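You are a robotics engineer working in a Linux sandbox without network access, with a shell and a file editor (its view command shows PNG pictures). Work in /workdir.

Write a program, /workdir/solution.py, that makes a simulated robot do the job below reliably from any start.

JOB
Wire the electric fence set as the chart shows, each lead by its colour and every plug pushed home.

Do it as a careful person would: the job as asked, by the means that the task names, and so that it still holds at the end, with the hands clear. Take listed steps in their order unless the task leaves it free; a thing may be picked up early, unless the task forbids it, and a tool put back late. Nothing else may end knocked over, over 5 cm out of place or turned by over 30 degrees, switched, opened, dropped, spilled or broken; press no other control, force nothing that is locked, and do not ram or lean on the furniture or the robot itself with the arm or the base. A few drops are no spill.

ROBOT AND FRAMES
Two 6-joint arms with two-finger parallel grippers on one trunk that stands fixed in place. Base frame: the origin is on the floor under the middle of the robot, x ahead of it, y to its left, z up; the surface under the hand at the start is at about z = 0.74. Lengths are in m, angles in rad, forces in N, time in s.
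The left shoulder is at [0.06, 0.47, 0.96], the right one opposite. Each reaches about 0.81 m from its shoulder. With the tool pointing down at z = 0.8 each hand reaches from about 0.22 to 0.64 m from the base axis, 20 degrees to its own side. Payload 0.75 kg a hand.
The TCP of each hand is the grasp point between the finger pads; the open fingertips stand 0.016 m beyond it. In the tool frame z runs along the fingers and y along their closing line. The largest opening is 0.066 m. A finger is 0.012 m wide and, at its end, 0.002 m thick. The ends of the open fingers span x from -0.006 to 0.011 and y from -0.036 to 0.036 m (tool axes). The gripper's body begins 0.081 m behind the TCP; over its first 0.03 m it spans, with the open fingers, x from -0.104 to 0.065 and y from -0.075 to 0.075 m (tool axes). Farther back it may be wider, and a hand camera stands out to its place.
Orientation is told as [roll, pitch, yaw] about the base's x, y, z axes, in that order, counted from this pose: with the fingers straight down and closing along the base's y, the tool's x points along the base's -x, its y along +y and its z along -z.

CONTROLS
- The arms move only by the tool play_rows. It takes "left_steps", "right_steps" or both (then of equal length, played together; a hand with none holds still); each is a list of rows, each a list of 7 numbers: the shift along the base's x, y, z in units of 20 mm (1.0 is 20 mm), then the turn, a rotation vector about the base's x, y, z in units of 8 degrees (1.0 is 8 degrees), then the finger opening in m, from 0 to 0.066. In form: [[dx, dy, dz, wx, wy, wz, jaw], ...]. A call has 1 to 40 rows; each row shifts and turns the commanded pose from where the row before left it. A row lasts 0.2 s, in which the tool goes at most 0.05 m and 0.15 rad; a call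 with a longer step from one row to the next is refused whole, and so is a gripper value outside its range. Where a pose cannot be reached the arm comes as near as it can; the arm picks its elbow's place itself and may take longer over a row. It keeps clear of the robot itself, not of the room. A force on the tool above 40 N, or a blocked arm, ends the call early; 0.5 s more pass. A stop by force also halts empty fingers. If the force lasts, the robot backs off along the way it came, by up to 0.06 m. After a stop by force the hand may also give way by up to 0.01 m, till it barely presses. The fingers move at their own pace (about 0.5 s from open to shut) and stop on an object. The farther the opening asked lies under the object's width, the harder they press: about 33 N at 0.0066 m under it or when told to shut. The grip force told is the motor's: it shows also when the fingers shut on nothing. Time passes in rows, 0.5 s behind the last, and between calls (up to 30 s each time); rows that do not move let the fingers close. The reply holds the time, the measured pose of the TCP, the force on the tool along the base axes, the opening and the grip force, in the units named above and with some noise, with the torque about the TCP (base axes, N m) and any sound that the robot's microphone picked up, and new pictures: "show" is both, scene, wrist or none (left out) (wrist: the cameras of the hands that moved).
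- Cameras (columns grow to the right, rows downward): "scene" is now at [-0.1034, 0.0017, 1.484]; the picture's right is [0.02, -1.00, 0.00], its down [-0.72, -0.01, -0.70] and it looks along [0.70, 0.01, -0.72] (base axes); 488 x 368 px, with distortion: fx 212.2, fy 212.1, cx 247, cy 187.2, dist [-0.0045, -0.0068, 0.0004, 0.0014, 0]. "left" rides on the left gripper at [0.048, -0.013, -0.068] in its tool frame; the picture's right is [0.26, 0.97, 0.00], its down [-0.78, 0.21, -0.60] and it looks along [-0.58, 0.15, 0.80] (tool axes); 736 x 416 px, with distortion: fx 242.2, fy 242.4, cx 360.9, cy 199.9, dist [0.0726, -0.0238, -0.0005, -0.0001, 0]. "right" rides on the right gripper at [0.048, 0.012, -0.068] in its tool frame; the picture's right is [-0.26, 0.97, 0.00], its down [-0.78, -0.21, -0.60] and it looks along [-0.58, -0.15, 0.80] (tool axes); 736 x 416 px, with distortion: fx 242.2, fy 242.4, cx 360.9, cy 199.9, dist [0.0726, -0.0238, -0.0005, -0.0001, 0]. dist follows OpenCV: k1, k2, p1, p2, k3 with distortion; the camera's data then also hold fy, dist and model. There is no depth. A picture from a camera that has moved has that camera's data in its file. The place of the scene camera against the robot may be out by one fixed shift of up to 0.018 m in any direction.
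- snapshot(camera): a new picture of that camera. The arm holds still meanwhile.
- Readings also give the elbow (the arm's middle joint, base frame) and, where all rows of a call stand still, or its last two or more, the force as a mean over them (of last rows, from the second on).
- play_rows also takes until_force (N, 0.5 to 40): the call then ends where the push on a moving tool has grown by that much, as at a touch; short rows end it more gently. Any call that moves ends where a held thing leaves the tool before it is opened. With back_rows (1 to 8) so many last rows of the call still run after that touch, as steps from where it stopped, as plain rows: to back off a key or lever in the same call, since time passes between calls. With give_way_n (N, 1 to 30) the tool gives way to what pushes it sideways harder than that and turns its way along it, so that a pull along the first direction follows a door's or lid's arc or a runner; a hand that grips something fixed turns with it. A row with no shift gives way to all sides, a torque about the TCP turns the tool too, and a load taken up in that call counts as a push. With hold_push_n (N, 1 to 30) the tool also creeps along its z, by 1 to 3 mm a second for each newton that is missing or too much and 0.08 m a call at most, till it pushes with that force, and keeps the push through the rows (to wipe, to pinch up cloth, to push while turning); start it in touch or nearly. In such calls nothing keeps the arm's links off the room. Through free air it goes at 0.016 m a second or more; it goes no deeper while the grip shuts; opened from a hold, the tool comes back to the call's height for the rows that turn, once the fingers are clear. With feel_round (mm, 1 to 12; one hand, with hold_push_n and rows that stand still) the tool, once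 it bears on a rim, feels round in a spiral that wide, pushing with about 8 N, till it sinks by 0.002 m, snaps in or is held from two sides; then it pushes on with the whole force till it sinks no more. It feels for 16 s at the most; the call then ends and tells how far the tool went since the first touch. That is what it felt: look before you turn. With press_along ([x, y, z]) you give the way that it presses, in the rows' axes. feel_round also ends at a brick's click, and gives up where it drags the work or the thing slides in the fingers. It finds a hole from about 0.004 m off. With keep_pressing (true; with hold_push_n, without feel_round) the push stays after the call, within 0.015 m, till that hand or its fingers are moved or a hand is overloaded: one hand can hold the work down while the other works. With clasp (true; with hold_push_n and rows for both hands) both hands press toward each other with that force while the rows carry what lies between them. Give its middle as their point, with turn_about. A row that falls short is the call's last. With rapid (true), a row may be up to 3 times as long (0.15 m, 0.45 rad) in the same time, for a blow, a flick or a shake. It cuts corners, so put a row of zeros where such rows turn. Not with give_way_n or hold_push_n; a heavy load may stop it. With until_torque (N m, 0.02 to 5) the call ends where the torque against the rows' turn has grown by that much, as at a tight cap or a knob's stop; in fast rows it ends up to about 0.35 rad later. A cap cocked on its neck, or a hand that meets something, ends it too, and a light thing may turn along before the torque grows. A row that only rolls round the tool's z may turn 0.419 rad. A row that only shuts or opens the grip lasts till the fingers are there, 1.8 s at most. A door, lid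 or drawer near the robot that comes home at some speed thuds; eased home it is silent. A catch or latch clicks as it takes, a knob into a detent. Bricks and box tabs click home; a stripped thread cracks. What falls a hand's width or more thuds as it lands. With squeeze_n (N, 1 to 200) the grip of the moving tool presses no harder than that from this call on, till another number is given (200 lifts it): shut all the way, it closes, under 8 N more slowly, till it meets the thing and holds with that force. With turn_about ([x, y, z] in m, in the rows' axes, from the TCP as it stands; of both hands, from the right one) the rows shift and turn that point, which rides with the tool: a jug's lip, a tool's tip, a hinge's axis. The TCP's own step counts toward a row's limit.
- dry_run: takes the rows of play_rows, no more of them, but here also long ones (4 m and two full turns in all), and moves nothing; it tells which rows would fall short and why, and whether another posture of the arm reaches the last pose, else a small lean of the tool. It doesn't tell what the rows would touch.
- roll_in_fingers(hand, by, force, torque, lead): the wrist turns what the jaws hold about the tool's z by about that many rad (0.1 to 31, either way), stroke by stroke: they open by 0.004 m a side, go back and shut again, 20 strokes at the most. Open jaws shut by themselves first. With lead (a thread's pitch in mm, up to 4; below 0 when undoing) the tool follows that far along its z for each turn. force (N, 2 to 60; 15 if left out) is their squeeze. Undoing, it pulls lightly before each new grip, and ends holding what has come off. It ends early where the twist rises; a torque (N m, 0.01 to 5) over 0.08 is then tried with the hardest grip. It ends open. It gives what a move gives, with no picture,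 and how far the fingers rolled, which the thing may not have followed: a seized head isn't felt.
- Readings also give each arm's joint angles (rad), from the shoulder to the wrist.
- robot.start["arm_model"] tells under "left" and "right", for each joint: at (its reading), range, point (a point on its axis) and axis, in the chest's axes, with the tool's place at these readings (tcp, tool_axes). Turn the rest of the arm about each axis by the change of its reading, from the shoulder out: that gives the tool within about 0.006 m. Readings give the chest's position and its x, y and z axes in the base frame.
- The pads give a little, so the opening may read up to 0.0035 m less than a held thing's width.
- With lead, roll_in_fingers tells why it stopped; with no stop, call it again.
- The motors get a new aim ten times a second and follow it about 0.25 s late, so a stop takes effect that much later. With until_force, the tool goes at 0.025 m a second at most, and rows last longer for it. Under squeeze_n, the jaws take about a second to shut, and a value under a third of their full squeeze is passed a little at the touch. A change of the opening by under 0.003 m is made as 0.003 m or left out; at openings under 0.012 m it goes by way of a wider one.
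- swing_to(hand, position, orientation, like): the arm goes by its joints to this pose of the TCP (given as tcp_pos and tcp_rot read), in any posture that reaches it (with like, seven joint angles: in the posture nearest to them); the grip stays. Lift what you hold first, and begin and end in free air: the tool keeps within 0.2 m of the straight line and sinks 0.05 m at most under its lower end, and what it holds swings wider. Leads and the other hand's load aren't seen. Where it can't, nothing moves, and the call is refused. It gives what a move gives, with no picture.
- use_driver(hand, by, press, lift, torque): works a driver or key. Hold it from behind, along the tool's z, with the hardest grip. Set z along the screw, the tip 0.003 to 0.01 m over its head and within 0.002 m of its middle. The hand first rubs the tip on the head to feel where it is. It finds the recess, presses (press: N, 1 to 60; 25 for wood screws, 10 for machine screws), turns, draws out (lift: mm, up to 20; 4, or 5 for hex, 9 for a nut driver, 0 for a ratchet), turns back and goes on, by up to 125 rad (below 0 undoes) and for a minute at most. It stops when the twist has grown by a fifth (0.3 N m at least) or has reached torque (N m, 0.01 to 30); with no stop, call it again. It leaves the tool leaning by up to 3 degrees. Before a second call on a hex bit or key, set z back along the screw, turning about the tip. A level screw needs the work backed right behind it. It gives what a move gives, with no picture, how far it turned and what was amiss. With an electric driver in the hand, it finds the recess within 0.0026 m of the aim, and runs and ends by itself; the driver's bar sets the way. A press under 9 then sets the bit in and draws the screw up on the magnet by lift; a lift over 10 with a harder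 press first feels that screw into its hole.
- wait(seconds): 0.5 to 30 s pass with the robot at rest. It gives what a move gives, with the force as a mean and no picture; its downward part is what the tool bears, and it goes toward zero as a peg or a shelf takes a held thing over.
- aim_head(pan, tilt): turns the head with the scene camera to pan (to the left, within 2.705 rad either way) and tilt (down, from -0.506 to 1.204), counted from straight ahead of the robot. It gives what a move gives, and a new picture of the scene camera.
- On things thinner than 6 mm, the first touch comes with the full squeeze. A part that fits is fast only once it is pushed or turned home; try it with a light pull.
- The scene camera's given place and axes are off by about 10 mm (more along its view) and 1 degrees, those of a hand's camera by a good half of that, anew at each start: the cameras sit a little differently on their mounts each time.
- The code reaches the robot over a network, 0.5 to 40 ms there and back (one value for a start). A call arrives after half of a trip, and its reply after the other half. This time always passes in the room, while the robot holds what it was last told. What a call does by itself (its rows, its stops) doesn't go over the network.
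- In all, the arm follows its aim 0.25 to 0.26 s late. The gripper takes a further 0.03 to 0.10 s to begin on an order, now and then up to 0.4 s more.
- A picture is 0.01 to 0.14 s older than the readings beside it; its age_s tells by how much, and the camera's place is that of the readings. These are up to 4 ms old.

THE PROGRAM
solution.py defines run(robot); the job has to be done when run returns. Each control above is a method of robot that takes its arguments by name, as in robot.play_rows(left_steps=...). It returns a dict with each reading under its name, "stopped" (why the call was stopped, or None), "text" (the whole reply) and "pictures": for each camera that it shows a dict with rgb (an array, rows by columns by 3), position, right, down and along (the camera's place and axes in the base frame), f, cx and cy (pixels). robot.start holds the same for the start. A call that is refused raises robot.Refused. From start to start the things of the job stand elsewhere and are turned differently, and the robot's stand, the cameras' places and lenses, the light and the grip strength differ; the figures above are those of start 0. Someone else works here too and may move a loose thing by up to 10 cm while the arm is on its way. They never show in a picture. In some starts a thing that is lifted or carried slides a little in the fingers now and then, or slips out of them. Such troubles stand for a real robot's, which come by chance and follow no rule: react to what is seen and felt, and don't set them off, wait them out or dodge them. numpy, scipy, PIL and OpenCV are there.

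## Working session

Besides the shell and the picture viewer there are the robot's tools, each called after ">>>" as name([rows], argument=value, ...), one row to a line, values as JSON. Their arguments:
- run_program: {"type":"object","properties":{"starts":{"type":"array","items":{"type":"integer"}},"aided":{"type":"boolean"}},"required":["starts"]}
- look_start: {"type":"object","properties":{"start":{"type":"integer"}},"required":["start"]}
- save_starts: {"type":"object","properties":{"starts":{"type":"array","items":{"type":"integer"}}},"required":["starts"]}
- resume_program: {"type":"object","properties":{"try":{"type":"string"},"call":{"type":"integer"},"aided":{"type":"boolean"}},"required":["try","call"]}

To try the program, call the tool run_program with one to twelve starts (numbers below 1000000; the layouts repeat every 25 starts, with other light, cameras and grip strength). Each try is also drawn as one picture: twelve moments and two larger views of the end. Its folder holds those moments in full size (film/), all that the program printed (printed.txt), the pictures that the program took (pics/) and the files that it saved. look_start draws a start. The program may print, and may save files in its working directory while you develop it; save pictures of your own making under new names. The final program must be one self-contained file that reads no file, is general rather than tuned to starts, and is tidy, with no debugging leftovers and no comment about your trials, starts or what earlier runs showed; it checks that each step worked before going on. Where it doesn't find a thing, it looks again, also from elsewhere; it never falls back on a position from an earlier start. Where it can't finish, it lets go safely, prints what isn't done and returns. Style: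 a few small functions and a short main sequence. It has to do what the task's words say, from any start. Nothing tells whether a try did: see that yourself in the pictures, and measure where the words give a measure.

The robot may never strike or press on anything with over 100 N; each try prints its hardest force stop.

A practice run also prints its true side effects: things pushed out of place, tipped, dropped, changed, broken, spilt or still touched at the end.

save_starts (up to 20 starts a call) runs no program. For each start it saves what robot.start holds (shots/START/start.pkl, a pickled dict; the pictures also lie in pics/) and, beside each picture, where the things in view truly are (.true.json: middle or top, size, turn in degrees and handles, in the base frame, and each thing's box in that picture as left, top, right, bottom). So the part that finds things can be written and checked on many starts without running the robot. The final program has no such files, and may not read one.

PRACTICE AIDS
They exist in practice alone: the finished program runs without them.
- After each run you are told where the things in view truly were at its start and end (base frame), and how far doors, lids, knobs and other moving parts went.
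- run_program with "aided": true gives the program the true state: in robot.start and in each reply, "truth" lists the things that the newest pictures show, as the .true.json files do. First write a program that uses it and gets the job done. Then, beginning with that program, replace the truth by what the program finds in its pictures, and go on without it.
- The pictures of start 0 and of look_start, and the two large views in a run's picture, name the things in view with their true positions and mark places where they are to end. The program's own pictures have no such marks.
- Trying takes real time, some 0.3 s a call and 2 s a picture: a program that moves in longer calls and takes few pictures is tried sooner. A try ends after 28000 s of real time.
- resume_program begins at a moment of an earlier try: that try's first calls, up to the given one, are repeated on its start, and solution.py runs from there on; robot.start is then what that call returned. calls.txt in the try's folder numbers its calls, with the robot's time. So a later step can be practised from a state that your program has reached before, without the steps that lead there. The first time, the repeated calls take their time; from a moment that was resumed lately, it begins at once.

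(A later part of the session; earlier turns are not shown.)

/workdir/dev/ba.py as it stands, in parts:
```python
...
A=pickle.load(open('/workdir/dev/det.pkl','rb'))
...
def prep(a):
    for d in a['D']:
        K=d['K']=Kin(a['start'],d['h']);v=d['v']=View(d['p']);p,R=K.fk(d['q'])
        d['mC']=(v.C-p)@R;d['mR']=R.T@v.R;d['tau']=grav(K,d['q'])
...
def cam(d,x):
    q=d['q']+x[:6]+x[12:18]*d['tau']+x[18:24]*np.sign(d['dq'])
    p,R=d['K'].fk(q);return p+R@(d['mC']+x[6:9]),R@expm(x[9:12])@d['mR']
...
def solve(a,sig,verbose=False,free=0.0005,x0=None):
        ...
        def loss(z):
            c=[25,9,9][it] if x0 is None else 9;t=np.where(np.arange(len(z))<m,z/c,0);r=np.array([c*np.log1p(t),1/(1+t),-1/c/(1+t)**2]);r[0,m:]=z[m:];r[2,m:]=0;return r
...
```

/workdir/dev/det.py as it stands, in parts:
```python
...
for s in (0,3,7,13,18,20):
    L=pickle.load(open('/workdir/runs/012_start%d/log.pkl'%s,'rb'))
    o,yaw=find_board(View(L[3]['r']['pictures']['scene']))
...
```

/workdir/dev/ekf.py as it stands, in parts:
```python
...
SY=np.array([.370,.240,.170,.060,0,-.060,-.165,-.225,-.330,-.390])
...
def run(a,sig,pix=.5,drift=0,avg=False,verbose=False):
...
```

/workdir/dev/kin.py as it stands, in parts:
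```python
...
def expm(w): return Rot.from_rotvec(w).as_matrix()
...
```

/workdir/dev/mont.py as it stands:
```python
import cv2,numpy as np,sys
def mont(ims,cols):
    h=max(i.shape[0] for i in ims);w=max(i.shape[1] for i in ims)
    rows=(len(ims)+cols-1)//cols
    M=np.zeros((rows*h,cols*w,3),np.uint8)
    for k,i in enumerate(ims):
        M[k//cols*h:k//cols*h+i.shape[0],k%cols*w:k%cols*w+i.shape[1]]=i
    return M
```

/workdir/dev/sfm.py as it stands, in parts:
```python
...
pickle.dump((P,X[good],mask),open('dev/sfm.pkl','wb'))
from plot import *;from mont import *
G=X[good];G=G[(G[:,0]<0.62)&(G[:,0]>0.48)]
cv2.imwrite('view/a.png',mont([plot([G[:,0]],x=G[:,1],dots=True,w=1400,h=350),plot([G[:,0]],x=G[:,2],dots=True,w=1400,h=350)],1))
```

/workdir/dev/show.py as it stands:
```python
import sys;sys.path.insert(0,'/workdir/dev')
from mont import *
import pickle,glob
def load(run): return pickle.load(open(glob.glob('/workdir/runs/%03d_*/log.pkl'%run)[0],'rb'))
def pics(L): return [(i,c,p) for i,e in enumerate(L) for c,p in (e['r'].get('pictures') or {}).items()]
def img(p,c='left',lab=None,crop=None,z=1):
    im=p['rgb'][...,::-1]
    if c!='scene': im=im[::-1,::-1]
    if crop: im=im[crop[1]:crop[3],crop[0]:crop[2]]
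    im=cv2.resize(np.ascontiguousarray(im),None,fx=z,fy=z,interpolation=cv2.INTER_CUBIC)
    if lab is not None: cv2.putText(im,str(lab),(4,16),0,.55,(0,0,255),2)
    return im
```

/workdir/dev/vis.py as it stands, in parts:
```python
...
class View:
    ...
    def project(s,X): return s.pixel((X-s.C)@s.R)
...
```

```bash
cd /workdir; cat > dev/ba2.py <<'E'
import sys;sys.path.insert(0,'/workdir/dev')
from ekf import *
S0=np.r_[.015,.01,.01,.05,.05,.05,np.full(3,.006),np.full(3,.01),np.full(6,1e-6),np.full(6,1e-6)]
U={}
for s,a in A.items():
    x,C,tot,out,used=run(a,S0,pix=1.2,drift=.0015);U[s]=(x,used);print(s,sum(len(p) for _,p in used),x[:3]*1e3)
N=24+3+2
def model(x,used):
    B=rz(x[2]);X=np.array([x[0],x[1],SOCKET_Z+x[3]])+np.outer(SY+x[4:9].take([0,1,1,2,2,2,3,3,4,4]),B[:,1])+np.outer(x[9:14].take([0,1,1,2,2,2,3,3,4,4]),B[:,0]);r=[]
    for d,pairs in used:
        e=x[14:14+N] if d['h']=='left' else x[14+N:]
        C,R=cam(d,e[:24]);v=View(d['p'],C+e[24:27],R);v.f=v.f*(1+e[27]);v.k=v.k+[e[28],0,0,0,0]
        r.append((v.project(X[[k for _,k in pairs]])-[d['rings'][j][0] for j,_ in pairs]).ravel())
    return np.concatenate(r)
LIN={}
for s,(x,used) in U.items():
    x=np.r_[x[:3],np.zeros(11),x[3:27],np.zeros(5),x[27:],np.zeros(5)]
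    r=model(x,used);J=np.array([(model(x+1e-5*e,used)-r)/1e-5 for e in np.eye(len(x))]).T
    LIN[s]=(x,r,J,[(d['i'],d['h'],k) for d,p in used for _,k in p])
pickle.dump(LIN,open('/workdir/dev/lin.pkl','wb'))
E
python3 dev/ba2.py; cat > /tmp/b.py <<'E'
import pickle,numpy as np
np.set_printoptions(precision=1,suppress=True,linewidth=220)
LIN=pickle.load(open('/workdir/dev/lin.pkl','rb'))
base=dict(z=1e-6,gap=1e-6,dep=1e-6,o0=.015,o1=.005,o3=.04,mt=.005,mr=.008,flex=1e-7,fw=1e-7,back=1e-7,base=1e-6,f=1e-6,k=1e-6,pix=.3)
def ev(P,show=False):
    arm=np.r_[P['o0'],P['o1'],P['o1'],[P['o3']]*3,[P['mt']]*3,[P['mr']]*3,[P['flex']]*3,[P['fw']]*3,[P['back']]*6,[P['base']]*3,P['f'],P['k']]
    S=np.r_[.1,.1,.03,P['z'],[P['gap']]*5,[P['dep']]*5,arm,arm];T=[]
    for s,(x,r,J,ids) in LIN.items():
        m=np.zeros(len(x));m[:2]=x[:2];y=-(r+J@(m-x));w=np.ones(len(y))
        for it in range(4):
            Cv=(J*S**2)@J.T+np.diag(P['pix']**2/w);al=np.linalg.solve(Cv,y);est=m+S**2*(J.T@al);e=al*P['pix']**2/w
            w=1/(1+(e/P['pix'])**2/6)
        T.append(.5*(y@al+np.linalg.slogdet(Cv)[1])+3*(1-w).sum())
        if show:
            print(s,'rms %.2f'%e.std(),est[:14]*1e3,[(ids[i//2],round(e[i],1)) for i in np.flatnonzero(abs(e)>1.2)])
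            for a in(est[14:43],est[43:]):print('    ',*[b*1e3 for b in np.split(a,[6,12,18,24,27])])
    return np.array(T)
b=ev(base);print(b)
for k,v in dict(z=.004,gap=.004,dep=.003,flex=.003,fw=.03,back=.002,base=.005,f=.01,k=.01).items(): print(k,ev({**base,k:v})-b)
ev({**base,**dict(z=.004,gap=.004,dep=.003,flex=.003,fw=.03,back=.002,base=.005,f=.01,k=.01)},True)
E
python3 /tmp/b.py
```

```text
0 57 [496.2 -83.6  15.2]
3 57 [543.2  64.5  -1. ]
7 35 [537.1 114.9  11. ]
13 75 [548.8  16.1   9.5]
18 56 [442.3   7.4 -11.6]
20 53 [542.6 -95.7 -10.4]
[ 54.4 193.3 115.1  58.7 138.5 232.9]
z [  0.4   6.3   0.3 -17.9  -3.4   1.3]
gap [  5.6   8.1   9.    5.2 -11.5 -18.3]
dep [-1.1 13.7  2.2  7.3 -5.2  5.9]
flex [-2.1  2.5  5.3 -6.  -7.  -2.9]
fw [ -2.2  27.8 -21.4   4.2 -30.4 -10.5]
back [  3.6  -7.7 -34.6  24.3 -15.  -21.2]
base [ -4.8   5.8  -1.3 -21.6 -52.   -2.8]
f [  0.9   3.1  -4.1  -3.5 -10.  -12.2]
k [ 0.3 -2.4 -5.6  5.9  0.5 -2.4]
0 rms 0.19 [495.6 -86.2   9.8   1.   -1.1  -0.1   0.1  -0.    1.1   0.3   0.1  -0.2   1.2  -1.4] []
     [  1.1   3.8  -2.9 -30.3  45.   -2.5] [-3.8 -1.8 -4.5  2.3  4.   1.1] [ 0.  -0.7  0.5  3.1 -2.5 -0.1] [-0.1  0.2 -0.1 -1.2 -0.2 -0.9] [ 3.5 -3.3 -2.5] [0.5 1.2]
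     [ 28.7   1.9   3.5 -56.1 -48.2 -74.1] [-6.3  0.4 -0.9 -0.7 -6.  -3. ] [ 0.   0.2 -1.6 11.7  6.2 -0. ] [-0.2  0.5 -0.2 -0.5 -0.  -0.5] [-3.5  3.3  0.9] [-3.6 -1.9]
3 rms 1.91 [550.9  60.7 -10.5   0.1   6.7  -1.3  -1.9  -2.   -1.6   4.7  -1.4  -1.2  -1.1  -1.1] [((9, 'left', 0), np.float64(19.2)), ((14, 'left', 3), np.float64(-1.6)), ((20, 'left', 0), np.float64(3.0)), ((22, 'left', 0), np.float64(-1.9)), ((33, 'right', 8), np.float64(-3.1)), ((45, 'right', 7), np.float64(1.2)), ((45, 'right', 7), np.float64(-1.3)), ((45, 'right', 8), np.float64(1.2)), ((45, 'right', 8), np.float64(-1.5))]
     [-16.4  -5.5  -8.2  -5.8 -36.6  32.7] [-0.9 -5.1  6.9 -8.1 -5.4 -0.4] [ 0.   0.   5.3 85.3 33.1 -0. ] [ 0.8 -2.4 -1.2 -0.9 -3.4  1.3] [-2.5 -2.7 -1. ] [-0.2 -8.8]
     [-34.9   0.    1.   77.3   7.4  33.4] [ 8.   2.3 -6.3 -7.3 17.3  2.3] [ 0.  -0.5  1.  -2.7 -7.8  0. ] [-1.   0.2 -0.3  1.2 -0.7 -0.4] [2.5 2.8 0.8] [-0.2 -5.7]
7 rms 0.12 [539.2 114.1   7.2   0.7  -0.4  -0.7  -0.2   0.5   0.8  -0.2   0.1   0.3  -0.1  -0.1] []
     [-12.2   4.5   4.1  -9.1  50.2 -69. ] [ 1.4 -6.9 -7.1 -4.2  5.8  3.7] [ 0.  -0.3  1.3 12.  -5.8  0. ] [-0.5 -0.9 -0.1  0.4 -0.6  0.1] [ 4.2 -2.   1.2] [ 0.4 -2.1]
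     [ 21.3   2.3  -2.  -48.3   2.9 -62.4] [ 0.9  1.5 -2.9  2.3 13.1 -2.7] [  0.    0.6  -2.5  -3.2 -17.3   0. ] [ 0.5 -1.2 -1.  -0.  -1.5 -0.3] [-4.2  2.  -2.3] [0.4 6.3]
13 rms 0.17 [549.4  15.8   8.9   1.6  -0.1   0.4   0.4  -0.1  -0.6  -0.1   0.2  -0.1  -0.1   0.1] []
     [ -5.    0.1  -3.8  -9.2   8.5 -22.8] [ 1.3  1.4  0.5  1.  -2.8  0.7] [ 0.  -0.5  0.8 11.5  9.4  0. ] [ 0.2  0.2 -0.1 -0.  -0.6 -0.5] [ 0.8  1.5 -0.5] [-0.  -0.2]
     [ -0.8  -2.3  -5.2  33.6 -40.2  67.4] [ -3.   -0.8   0.3  10.6 -10.1   3.1] [ 0.  -0.4  0.6 -5.8 -7.6 -0.1] [-0.1  0.2  0.1 -0.8 -0.4  0.2] [-0.8 -1.5 -1.9] [-6.1 -0.9]
18 rms 0.26 [442.8   8.4  -5.4  -1.3   0.6  -0.   -0.2  -0.1  -0.3   1.6   0.3  -0.4  -0.9  -0.6] []
     [ -8.    1.   -0.6  46.4  -6.7 -40.3] [  9.1  -1.2 -12.2  -9.4  -4.4   1.4] [ 0.  -0.5 -0.1 16.7 12.  -0. ] [-0.   0.3 -0.1 -0.5  0.7  0.1] [-1.6  3.4  1.5] [-5.  -3.5]
     [-20.4  -2.5   7.1  48.5  28.7  28.9] [-4.  -3.   6.6 -1.8 -5.6  1.6] [ 0.  -0.1  0.1  7.7  2.7  0. ] [-0.2  0.4 -0.3 -1.6  0.   0.5] [ 1.6 -3.4  0.5] [2.3 0.1]
20 rms 0.59 [546.1 -93.7  -4.9   3.7   1.8  -0.   -0.4  -0.9  -0.4   1.4   0.4  -0.2  -0.3  -1.3] [((23, 'left', 3), np.float64(-1.8)), ((34, 'right', 7), np.float64(1.2)), ((34, 'right', 4), np.float64(2.1)), ((35, 'right', 7), np.float64(1.7)), ((44, 'right', 8), np.float64(-3.8))]
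     [-11.5   1.5  -1.7  35.    1.1 -54.7] [1.4 4.2 2.9 4.6 8.5 1.7] [  0.    0.   -1.1  27.2 -27.7  -0. ] [-1.5 -0.7 -1.6 -1.9 -1.1 -5. ] [ 0.5 -3.   0.1] [4.7 0.7]
     [ -5.8  -4.2  -8.2 -24.9  21.1  13.1] [  1.5   2.9 -10.4   1.9   0.8  -0.2] [  0.    0.4  -0.2 -45.9  -7.3   0. ] [-2.  -0.   0.3 -2.7 -1.8  0.5] [-0.5  3.  -5.9] [22.6 12.1]
```

```bash
cd /workdir; cat > /tmp/a.py <<'E'
import sys;sys.path.insert(0,'/workdir/dev')
from show import *
ims=[]
for s,hand in ((13,'left'),(18,'left')):
    L=pickle.load(open('runs/012_start%d/log.pkl'%s,'rb'))
    P=[(i,c,p) for i,c,p in pics(L) if L[i]['tag']=='finger' and c==hand]
    for i,c,p in P[0:1]+P[2:]: ims.append(img(p,c,'%d %s %.4f'%(s,c,L[i]['r'][c+'_width'])))
cv2.imwrite('/tmp/m.png',mont([ims[i] for i in(0,3,1,4,2,5)],2))
E
python3 /tmp/a.py
```

```text
(no output)
```

View /tmp/m.png

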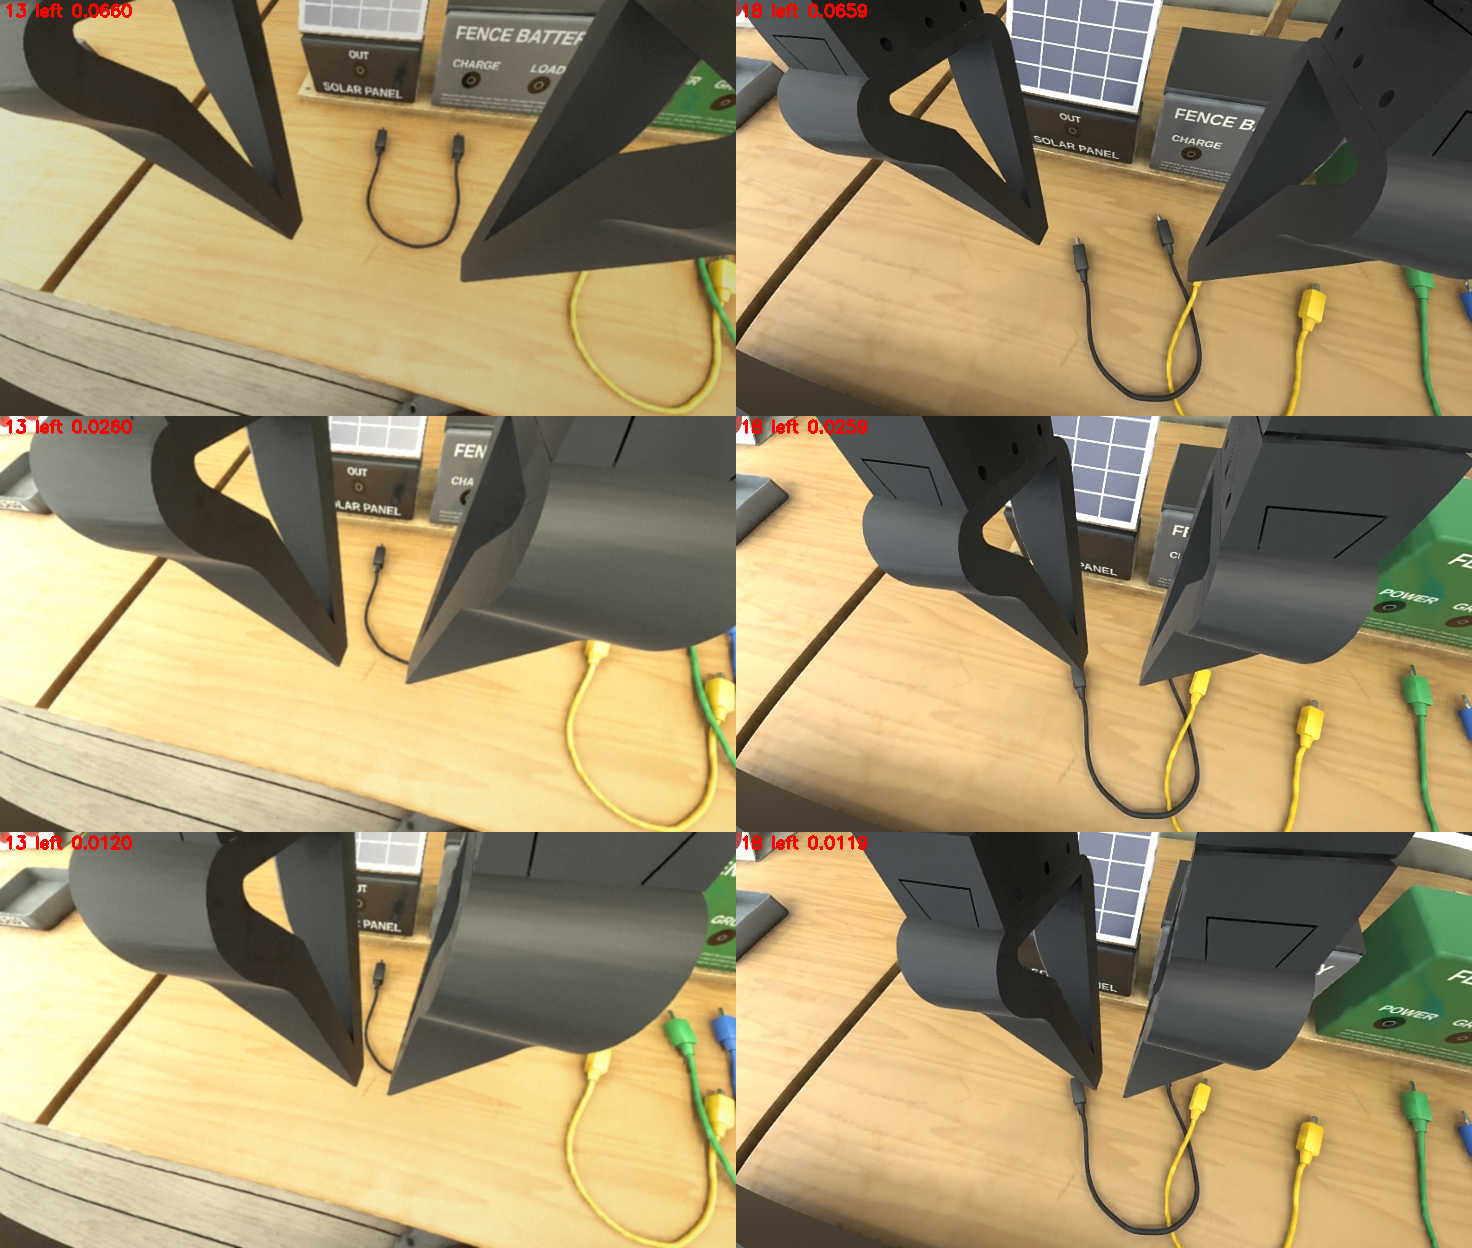

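```bash
cd /workdir
cat > dev/tips.py <<'E'
import sys;sys.path.insert(0,'/workdir/dev')
from show import *
from vis import *
def tips(gray):
    m=cv2.morphologyEx((gray<110).astype(np.uint8),cv2.MORPH_OPEN,np.ones((2,2)))
    n,lab,st,_=cv2.connectedComponentsWithStats(m)
    m=np.isin(lab,[i for i in range(1,n) if st[i,4]>8000])
    return m
ims=[];T={}
for s in (0,3,7,13,18,20):
    L=pickle.load(open('/workdir/runs/012_start%d/log.pkl'%s,'rb'))
    for hand in('left','right'):
        P=[p['rgb'][...,0] for i,c,p in pics(L) if L[i]['tag'] in('cal','finger') and c==hand and L[i]['r'][c+'_width']>.065]
        g=np.percentile(P,85,axis=0).astype(np.uint8);T[s,hand]=g
        ims.append(cv2.resize(g[::-1,::-1][140:340,180:560],None,fx=1.3,fy=1.3)[...,None].repeat(3,2))
pickle.dump(T,open('/workdir/dev/fing.pkl','wb'))
cv2.imwrite('/tmp/m.png',mont(ims,3))
E
python3 dev/tips.py
```

```text
(no output)
```

View /tmp/m.png

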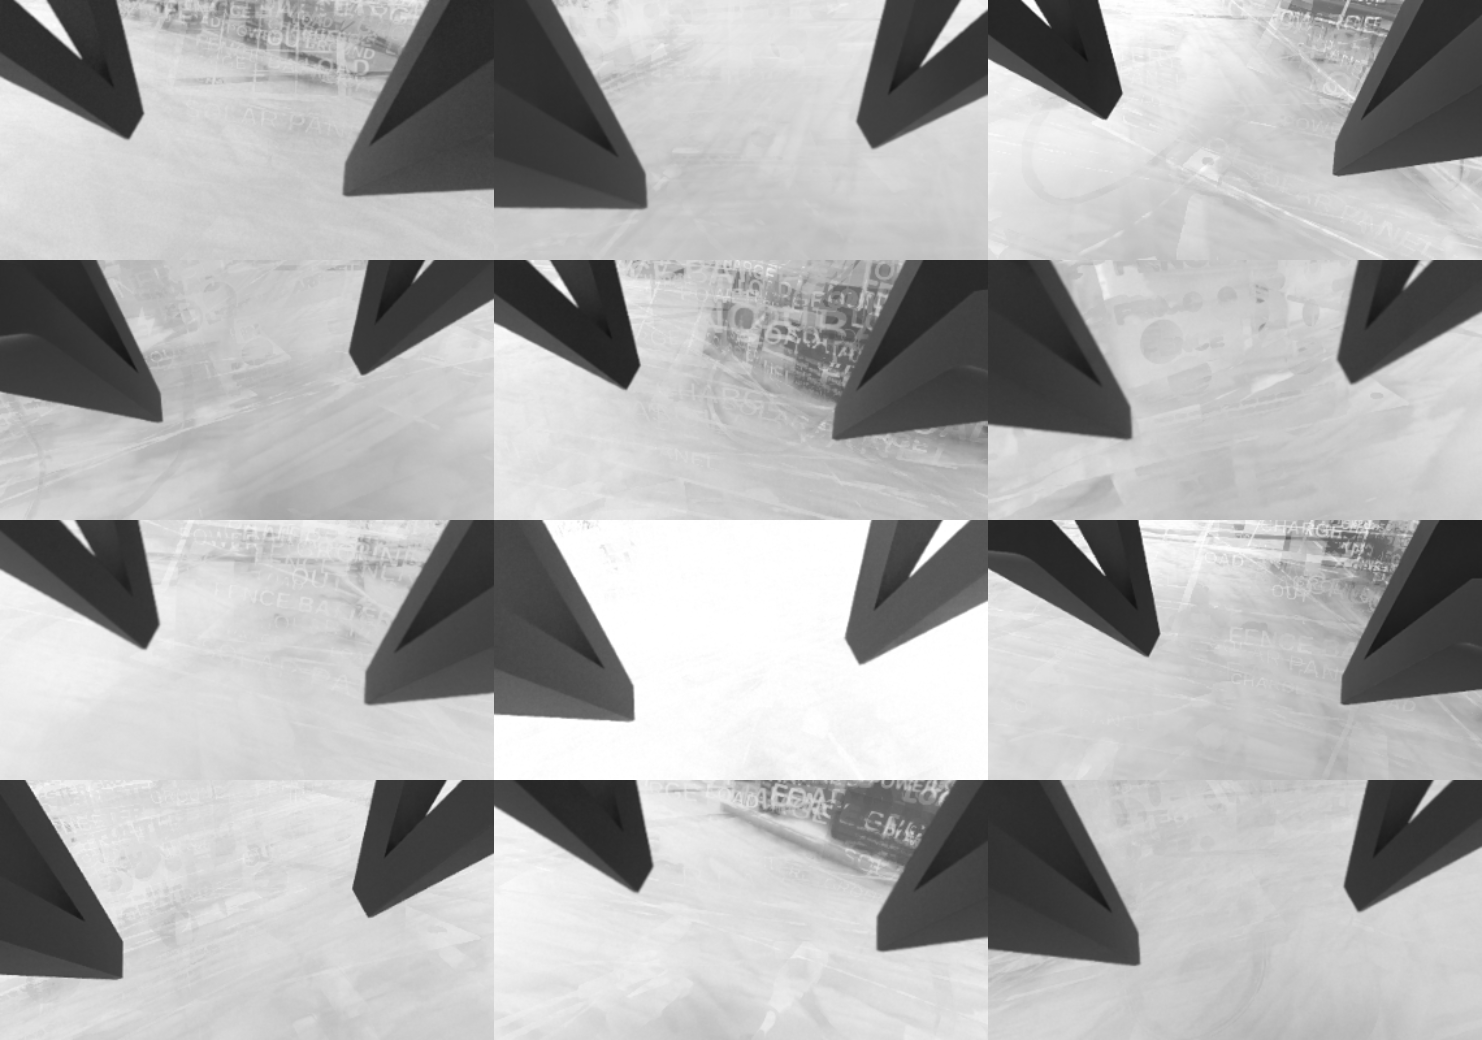

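```bash
cd /workdir; cat > dev/fingfit.py <<'E'
import sys;sys.path.insert(0,'/workdir/dev')
from ekf import *
from show import pics
T=pickle.load(open('/workdir/dev/fing.pkl','rb'));LIN=pickle.load(open('/workdir/dev/lin.pkl','rb'))
items=[]
def contour(g,near):
    big=cv2.resize(g,None,fx=4,fy=4,interpolation=cv2.INTER_LINEAR)
    c=cv2.findContours((big<120).astype(np.uint8),cv2.RETR_EXTERNAL,cv2.CHAIN_APPROX_NONE)[0]
    c=np.concatenate([k[:,0] for k in c if len(k)>2000])[::8];c=(c+.5)/4-.5
    return [c[np.linalg.norm(c-n,axis=1)<50] for n in near]
for s,a in A.items():
    prep(a);L=pickle.load(open('/workdir/runs/012_start%d/log.pkl'%s,'rb'))
    for h in('left','right'):
        D=[d for d in a['D'] if d['h']==h];mC=np.median([d['mC'] for d in D],0);mR=Rot.from_matrix([d['mR'] for d in D]).mean().as_matrix()
        v=View(D[0]['p'],mC,mR);obs=[]
        G=[(.066,T[s,h])]+[(L[i]['r'][c+'_width'],p['rgb'][...,0]) for i,c,p in pics(L) if L[i]['tag']=='finger' and c==h][1:3]
        for w,g in G:
            near=v.project(np.array([[0,-w/2,.016],[0,w/2,.016]]));cs=contour(g,near)
            for k,sg in enumerate((-1,1)):
                c=cs[k];c=c[np.linalg.norm(c-near[k],axis=1)<np.linalg.norm(c-near[1-k],axis=1)];obs.append((w,sg,c))
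        items.append((s,h,v,obs))
def finger(sh,w,sg):
    a,b,c,d,e,t,x0,x1,z=sh
    P=np.array([[x0,0,z],[x1,0,z],[x0,t,z],[x1,t,z],[a,0,-.024],[b,0,-.024],[c,d,-.024],[e,d,-.024]])
    return (P+[0,w/2,0])*[1,sg,1]
def dist(P,c):
    H=P[cv2.convexHull(P.astype('f4'),returnPoints=False)[:,0]];E=np.roll(H,-1,0)-H;n=np.c_[E[:,1],-E[:,0]]/np.linalg.norm(E,axis=1)[:,None]
    return (c@n.T-(H*n).sum(1)).max(1)
sh0=np.array([-.025,.018,.018,.02,-.02,.002,-.006,.006,.016]);SS=np.array([.01,.01,.01,.01,.01,.001,.0005,.0005,.0003])
def res(z):
    sh=sh0+z[:9]*SS;r=[]
    for n,(s,h,v,obs) in enumerate(items):
        m=z[9+6*n:15+6*n]*[.005,.005,.005,.007,.007,.007];u=View.__new__(View);u.__dict__.update(v.__dict__);u.C=v.C+m[:3];u.R=expm(m[3:])@v.R
        for w,sg,c in obs: r.append(dist(u.project(finger(sh,w,sg)),c))
    return np.r_[np.concatenate(r),z*1.5]
z=np.zeros(9+72)
for fs in(5,1): R=least_squares(res,z,loss='soft_l1',f_scale=fs,max_nfev=25);z=R.x
print('shape',(sh0+z[:9]*SS)*1e3,np.median(abs(R.fun)).round(2))
for n,(s,h,v,obs) in enumerate(items):
    x=LIN[s][0];e=x[14:43] if h=='left' else x[43:]
    m=z[9+6*n:15+6*n]*[5,5,5,7,7,7];print(s,h,m,'rings',e[6:12]*1e3,'true mount',v.C*1e3+m[:3])
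E
time python3 dev/fingfit.py
```

```text
shape [ -8.3  -8.3  11.7  20.  -36.5  -0.   -5.6   5.8  16.1] 1.38
0 left [-5.3 -2.2 -1.7 14.6  1.   3.9] rings [-2.3 -5.6 -1.9 -2.1  3.3  0.9] true mount [ 41.6 -14.4 -69.6]
0 right [-9.4  0.3  0.3 -8.1 -0.7  1.2] rings [-5.7  3.4 -1.3  3.8 -7.4 -3.6] true mount [ 38.6  13.4 -68.5]
3 left [  1.6  -4.3  -7.5 -12.   -2.9  12.3] rings [ 1.5  2.6  4.5  8.1  7.6 -3.5] true mount [ 49.2 -17.4 -75.9]
3 right [ 5.8  4.1 -4.8 -2.8 -2.8  0.5] rings [ 8.2  5.  -6.1 -1.3 10.2  0.9] true mount [ 52.3  16.5 -72.6]
7 left [  1.2  -4.1 -10.2   7.7   2.5   4.7] rings [ 1.8 -5.3 -4.8 -2.5  8.5  3.2] true mount [ 48.9 -17.5 -78.6]
7 right [-1.  -1.1  1.5 -4.6  2.1  3.4] rings [ 0.7  0.9 -2.3  1.1  8.6 -2.6] true mount [ 45.7  12.4 -66.6]
13 left [-2.   1.5  2.   2.   1.2  1.2] rings [2.3 1.9 1.  2.  0.3 0.6] true mount [ 44.8 -10.8 -65.8]
13 right [-7.  -3.9  6.6 -0.4 -0.8 -4.5] rings [ -1.9  -1.2   0.3   7.6 -10.    2.8] true mount [ 40.5   9.7 -61.8]
18 left [  6.1   0.2 -19.5  -2.4  -1.6   4.1] rings [ 10.2   1.  -14.9  -7.7  -2.5   0.6] true mount [ 50.9 -12.  -84. ]
18 right [-7.5 -4.7  6.5 -1.7 -1.1 -2.9] rings [-4.6 -5.2  4.9 -2.8 -4.4  1.7] true mount [ 39.6   8.7 -61.4]
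20 left [  2.8  -0.6  -2.2   8.2  -2.7 -11.7] rings [0.9 2.8 6.8 2.  2.6 2.2] true mount [ 49.9 -12.6 -70.4]
20 right [-3.6  1.6  0.8 -3.6  0.9 -3.4] rings [ 2.6  1.8 -1.6  8.7 -1.9 -0.3] true mount [ 44.4  14.  -67.9]
real	0m15.401s
user	0m19.727s
sys	0m0.131s
```

```bash
cd /workdir; python3 - <<'E'
s=open('dev/fingfit.py').read()
s=s.replace("""    a,b,c,d,e,t,x0,x1,z=sh
    P=np.array([[x0,0,z],[x1,0,z],[x0,t,z],[x1,t,z],[a,0,-.024],[b,0,-.024],[c,d,-.024],[e,d,-.024]])
""","""    a,b,c,d,e,t,x0,x1,z=sh
    P=np.array([[a,b,-.014],[x0,e,z],[x1,t,z],[c,d,-.014]])
""").replace("""    H=P[cv2.convexHull(P.astype('f4'),returnPoints=False)[:,0]];E=np.roll(H,-1,0)-H;n=np.c_[E[:,1],-E[:,0]]/np.linalg.norm(E,axis=1)[:,None]
""","""    H=P[:3];E=np.diff(P,axis=0);n=np.c_[E[:,1],-E[:,0]]/np.linalg.norm(E,axis=1)[:,None];n*=-np.sign((P[3]-P[0])@n[0])
""").replace("[-.025,.018,.018,.02,-.02,.002,-.006,.006,.016]);SS=np.array([.01,.01,.01,.01,.01,.001,.0005,.0005,.0003]","[-.02,0,.015,.015,0,0,-.006,.006,.016]);SS=np.array([.01,.001,.01,.01,.0003,.001,.0005,.0005,.0003]")
s+="""
from mont import *
ims=[]
for n,(s,h,v,obs) in enumerate(items[:12]):
    m=z[9+6*n:15+6*n]*[.005,.005,.005,.007,.007,.007];v.C=v.C+m[:3];v.R=expm(m[3:])@v.R;im=np.zeros((416*2,736*2,3),np.uint8)
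    for w,sg,c in obs:
        cv2.polylines(im,[(v.project(finger(sh0+z[:9]*SS,w,sg))*2).astype(int)],False,(0,0,255))
        for p in c: im[int(p[1]*2),int(p[0]*2)]=255
    ims.append(im[::-1,::-1][380:620,480:1000])
cv2.imwrite('/tmp/m.png',mont(ims,3))
"""
open('dev/fingfit.py','w').write(s)
E
time python3 dev/fingfit.py
```

```text
shape [-10.    1.7   9.6  17.4   1.2   0.5  -6.1   6.2  16. ] 1.1
0 left [-3.7 -3.6 -5.8 16.9  2.3 -5.9] rings [-2.3 -5.6 -1.9 -2.1  3.3  0.9] true mount [ 43.2 -15.8 -73.7]
0 right [ -7.6  -0.2  -3.1 -23.1  -3.7   2.1] rings [-5.7  3.4 -1.3  3.8 -7.4 -3.6] true mount [ 40.3  12.9 -71.9]
3 left [ -15.3  -42.3  -20.8 -303.9  193.5 -102. ] rings [ 1.5  2.6  4.5  8.1  7.6 -3.5] true mount [ 32.4 -55.4 -89.2]
3 right [  31.4   -2.5    8.1  -63.9 -331.   -34.4] rings [ 8.2  5.  -6.1 -1.3 10.2  0.9] true mount [ 78.    9.9 -59.7]
7 left [  1.1  -1.  -12.4  38.8  19.2  25.6] rings [ 1.8 -5.3 -4.8 -2.5  8.5  3.2] true mount [ 48.8 -14.4 -80.8]
7 right [ -2.   -1.5  -3.4 -14.8  39.8   1.9] rings [ 0.7  0.9 -2.3  1.1  8.6 -2.6] true mount [ 44.7  12.  -71.4]
13 left [-0.8  2.9 -2.1 19.3 10.3 10.5] rings [2.3 1.9 1.  2.  0.3 0.6] true mount [ 46.   -9.5 -70. ]
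13 right [ -0.5  -7.4   4.7 -31.4 -58.8 -40. ] rings [ -1.9  -1.2   0.3   7.6 -10.    2.8] true mount [ 47.    6.2 -63.7]
18 left [  7.6  -0.5 -21.8  -6.7  -2.8   6.6] rings [ 10.2   1.  -14.9  -7.7  -2.5   0.6] true mount [ 52.3 -12.8 -86.3]
18 right [ -5.3  -6.2   3.6 -19.1 -10.1 -15. ] rings [-4.6 -5.2  4.9 -2.8 -4.4  1.7] true mount [ 41.8   7.1 -64.3]
20 left [  27.9    6.7   13.5  113.4 -350.1    1.6] rings [0.9 2.8 6.8 2.  2.6 2.2] true mount [ 75.   -5.4 -54.6]
20 right [ -1.9   1.4  -2.6 -10.4   1.4  -7.2] rings [ 2.6  1.8 -1.6  8.7 -1.9 -0.3] true mount [ 46.1  13.8 -71.3]
real	0m12.218s
user	0m15.966s
sys	0m0.137s
```

View /tmp/m.png

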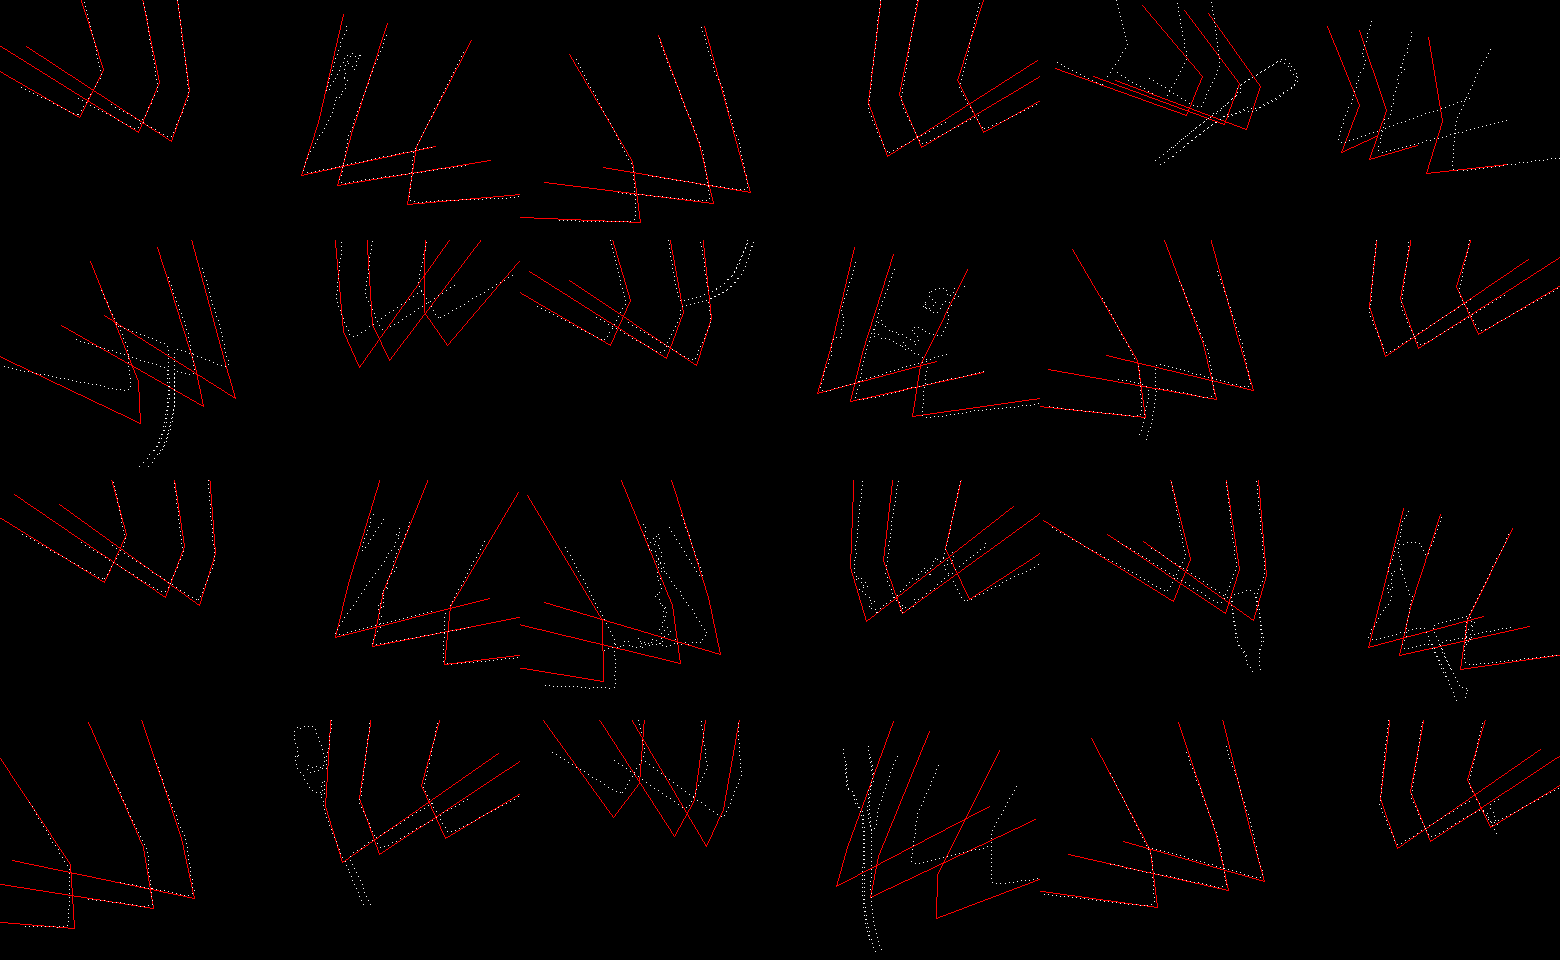

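```bash
cd /workdir; python3 - <<'E'
s=open('dev/fingfit.py').read()
s=s.replace("and c==h][1:3]","and c==h][1:3 if (s,h) in((0,'right'),(20,'right'),(0,'left')) else 1]")
s=s.replace("SS=np.array([.01,.001,.01,.01,.0003,.001,.0005,.0005,.0003]","SS=np.array([.01,.0001,.01,.01,.0001,.001,.0005,.0005,.0001]")
s=s.replace("for fs in(5,1): R=least_squares(res,z,loss='soft_l1',f_scale=fs,max_nfev=25);z=R.x","""def loss(u):
    m=len(u)-81;t=np.where(np.arange(len(u))<m,u/fs**2,0);r=np.array([fs**2*np.log1p(t),1/(1+t),-1/fs**2/(1+t)**2]);r[0,m:]=u[m:];r[2,m:]=0;return r
for fs in(8,2,.6): R=least_squares(res,z,loss=loss,max_nfev=40);z=R.x""")
open('dev/fingfit.py','w').write(s)
E
time python3 dev/fingfit.py
```

```text
shape [-10.4   0.2  10.9  15.    0.2  -0.4  -5.2   5.5  16. ] 0.29
0 left [-5.3 -4.3 -1.9  3.3 -0.5 -7.3] rings [-2.3 -5.6 -1.9 -2.1  3.3  0.9] true mount [ 41.6 -16.5 -69.9]
0 right [-9.6  1.3  0.8 -2.5 -1.8  8.3] rings [-5.7  3.4 -1.3  3.8 -7.4 -3.6] true mount [ 38.3  14.4 -68. ]
3 left [-3.8 -4.9  5.4  5.4  0.4 -2.9] rings [ 1.5  2.6  4.5  8.1  7.6 -3.5] true mount [ 43.8 -18.  -63. ]
3 right [ 5.9  4.5 -4.9 -2.3  1.1  0.2] rings [ 8.2  5.  -6.1 -1.3 10.2  0.9] true mount [ 52.4  16.9 -72.7]
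7 left [-1.  -4.9 -4.3  1.6 -0.5 -0.1] rings [ 1.8 -5.3 -4.8 -2.5  8.5  3.2] true mount [ 46.7 -18.2 -72.7]
7 right [-0.7 -1.   1.3 -5.   0.7  4.4] rings [ 0.7  0.9 -2.3  1.1  8.6 -2.6] true mount [ 46.   12.6 -66.8]
13 left [-1.4  0.8  0.2  5.  -0.7 -4.1] rings [2.3 1.9 1.  2.  0.3 0.6] true mount [ 45.4 -11.5 -67.7]
13 right [-6.3 -2.6  0.6 -1.7 -1.3 -4.7] rings [ -1.9  -1.2   0.3   7.6 -10.    2.8] true mount [ 41.1  10.9 -67.7]
18 left [  5.3   0.  -15.9   0.7  -1.1   2.2] rings [ 10.2   1.  -14.9  -7.7  -2.5   0.6] true mount [ 50.1 -12.2 -80.4]
18 right [-7.6 -4.4  6.6 -1.4 -1.3 -1.9] rings [-4.6 -5.2  4.9 -2.8 -4.4  1.7] true mount [ 39.5   8.9 -61.4]
20 left [-1.2  2.2  9.3  4.1  0.6 -5.8] rings [0.9 2.8 6.8 2.  2.6 2.2] true mount [ 45.9  -9.8 -58.9]
20 right [-3.4  2.4  1.1  2.7 -3.5 -0.6] rings [ 2.6  1.8 -1.6  8.7 -1.9 -0.3] true mount [ 44.5  14.8 -67.6]
real	0m8.983s
user	0m13.444s
sys	0m0.163s
```

View /tmp/m.png

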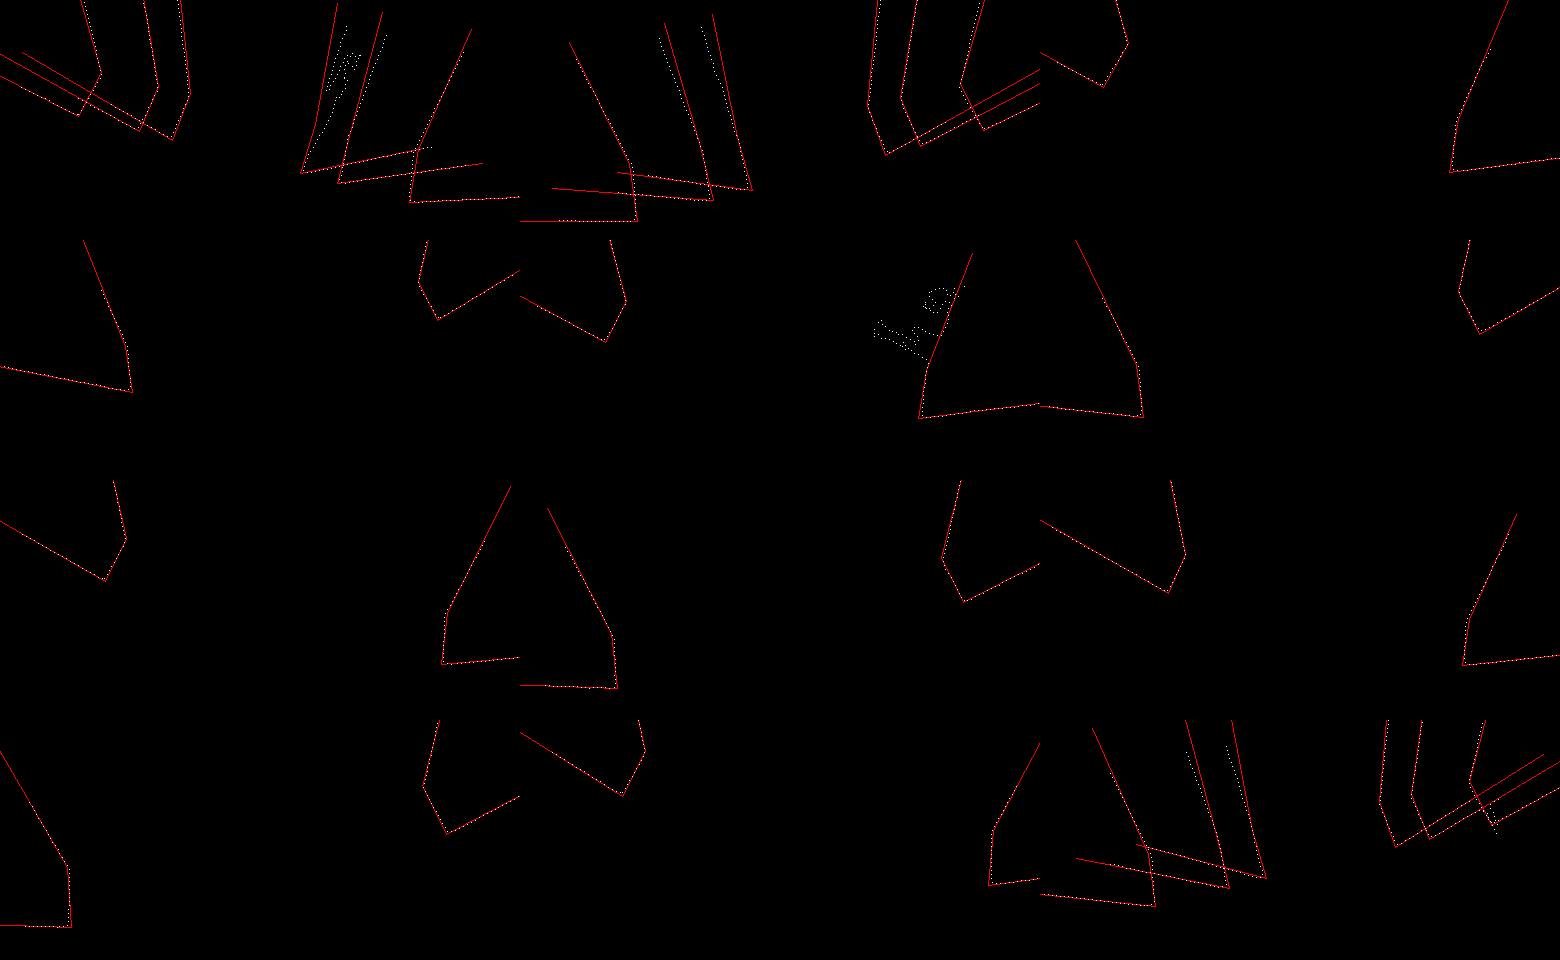

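```bash
cd /workdir
cat > /tmp/a.py <<'E'
import sys;sys.path.insert(0,'/workdir/dev')
from show import *
for run in(7,8,9,10,11):
    L=load(run);print(run,[(i,c[0]) for i,c,p in pics(L)])
L=load(11);P=pics(L)
L9=load(8);Q=[x for x in pics(L9) if x[1]=='right']
ims=[img(p,c,i) for i,c,p in Q[-3:]]+[img(p,c,i) for i,c,p in P[-7:] if c!='scene'][-5:]
cv2.imwrite('/tmp/m.png',mont(ims[:6],2))
E
python3 /tmp/a.py
```

```text
7 [(0, 's'), (0, 'r'), (0, 'l'), (8, 'l'), (9, 'l'), (10, 'r'), (11, 'l'), (12, 'r'), (13, 'l'), (15, 'r'), (16, 'l'), (17, 'r'), (18, 'l'), (19, 'r')]
8 [(0, 's'), (0, 'r'), (0, 'l'), (6, 'l'), (7, 'l'), (8, 'l'), (13, 'l'), (14, 'r'), (20, 'r'), (21, 'l'), (28, 'r'), (29, 'l')]Traceback (most recent call last):
  File "/tmp/a.py", line 4, in <module>
    L=load(run);print(run,[(i,c[0]) for i,c,p in pics(L)])
  File "/workdir/dev/show.py", line 4, in load
    def load(run): return pickle.load(open(glob.glob('/workdir/runs/%03d_*/log.pkl'%run)[0],'rb'))
                                           ~~~~~~~~~~~~~~~~~~~~~~~~~~~~~~~~~~~~~~~~~~~~~^^^
IndexError: list index out of range
```

View /tmp/m.png

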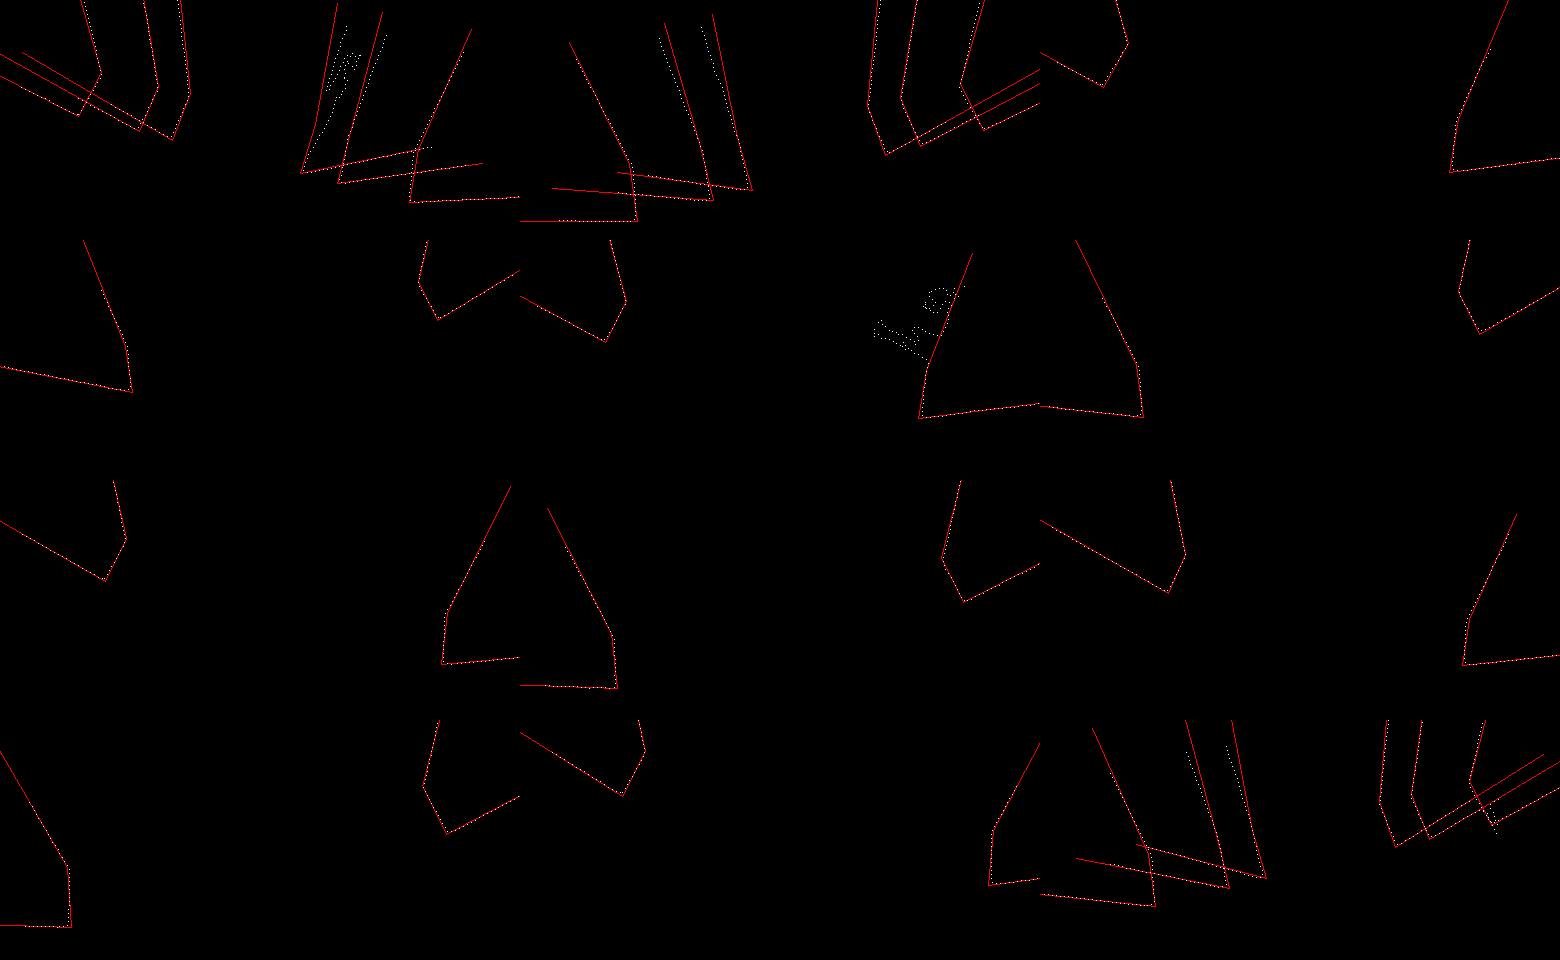

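```bash
cd /workdir; cat > /tmp/a.py <<'E'
import sys;sys.path.insert(0,'/workdir/dev')
from show import *
L=load(8);P=pics(L);L7=load(7)
ims=[img(p,c,i) for i,c,p in pics(L7) if c=='right' and i in(12,17)]+[img(p,c,i) for i,c,p in P if i in(7,13,20,21)]
cv2.imwrite('/tmp/m.png',mont(ims[:6],2))
E
python3 /tmp/a.py
```

```text
(no output)
```

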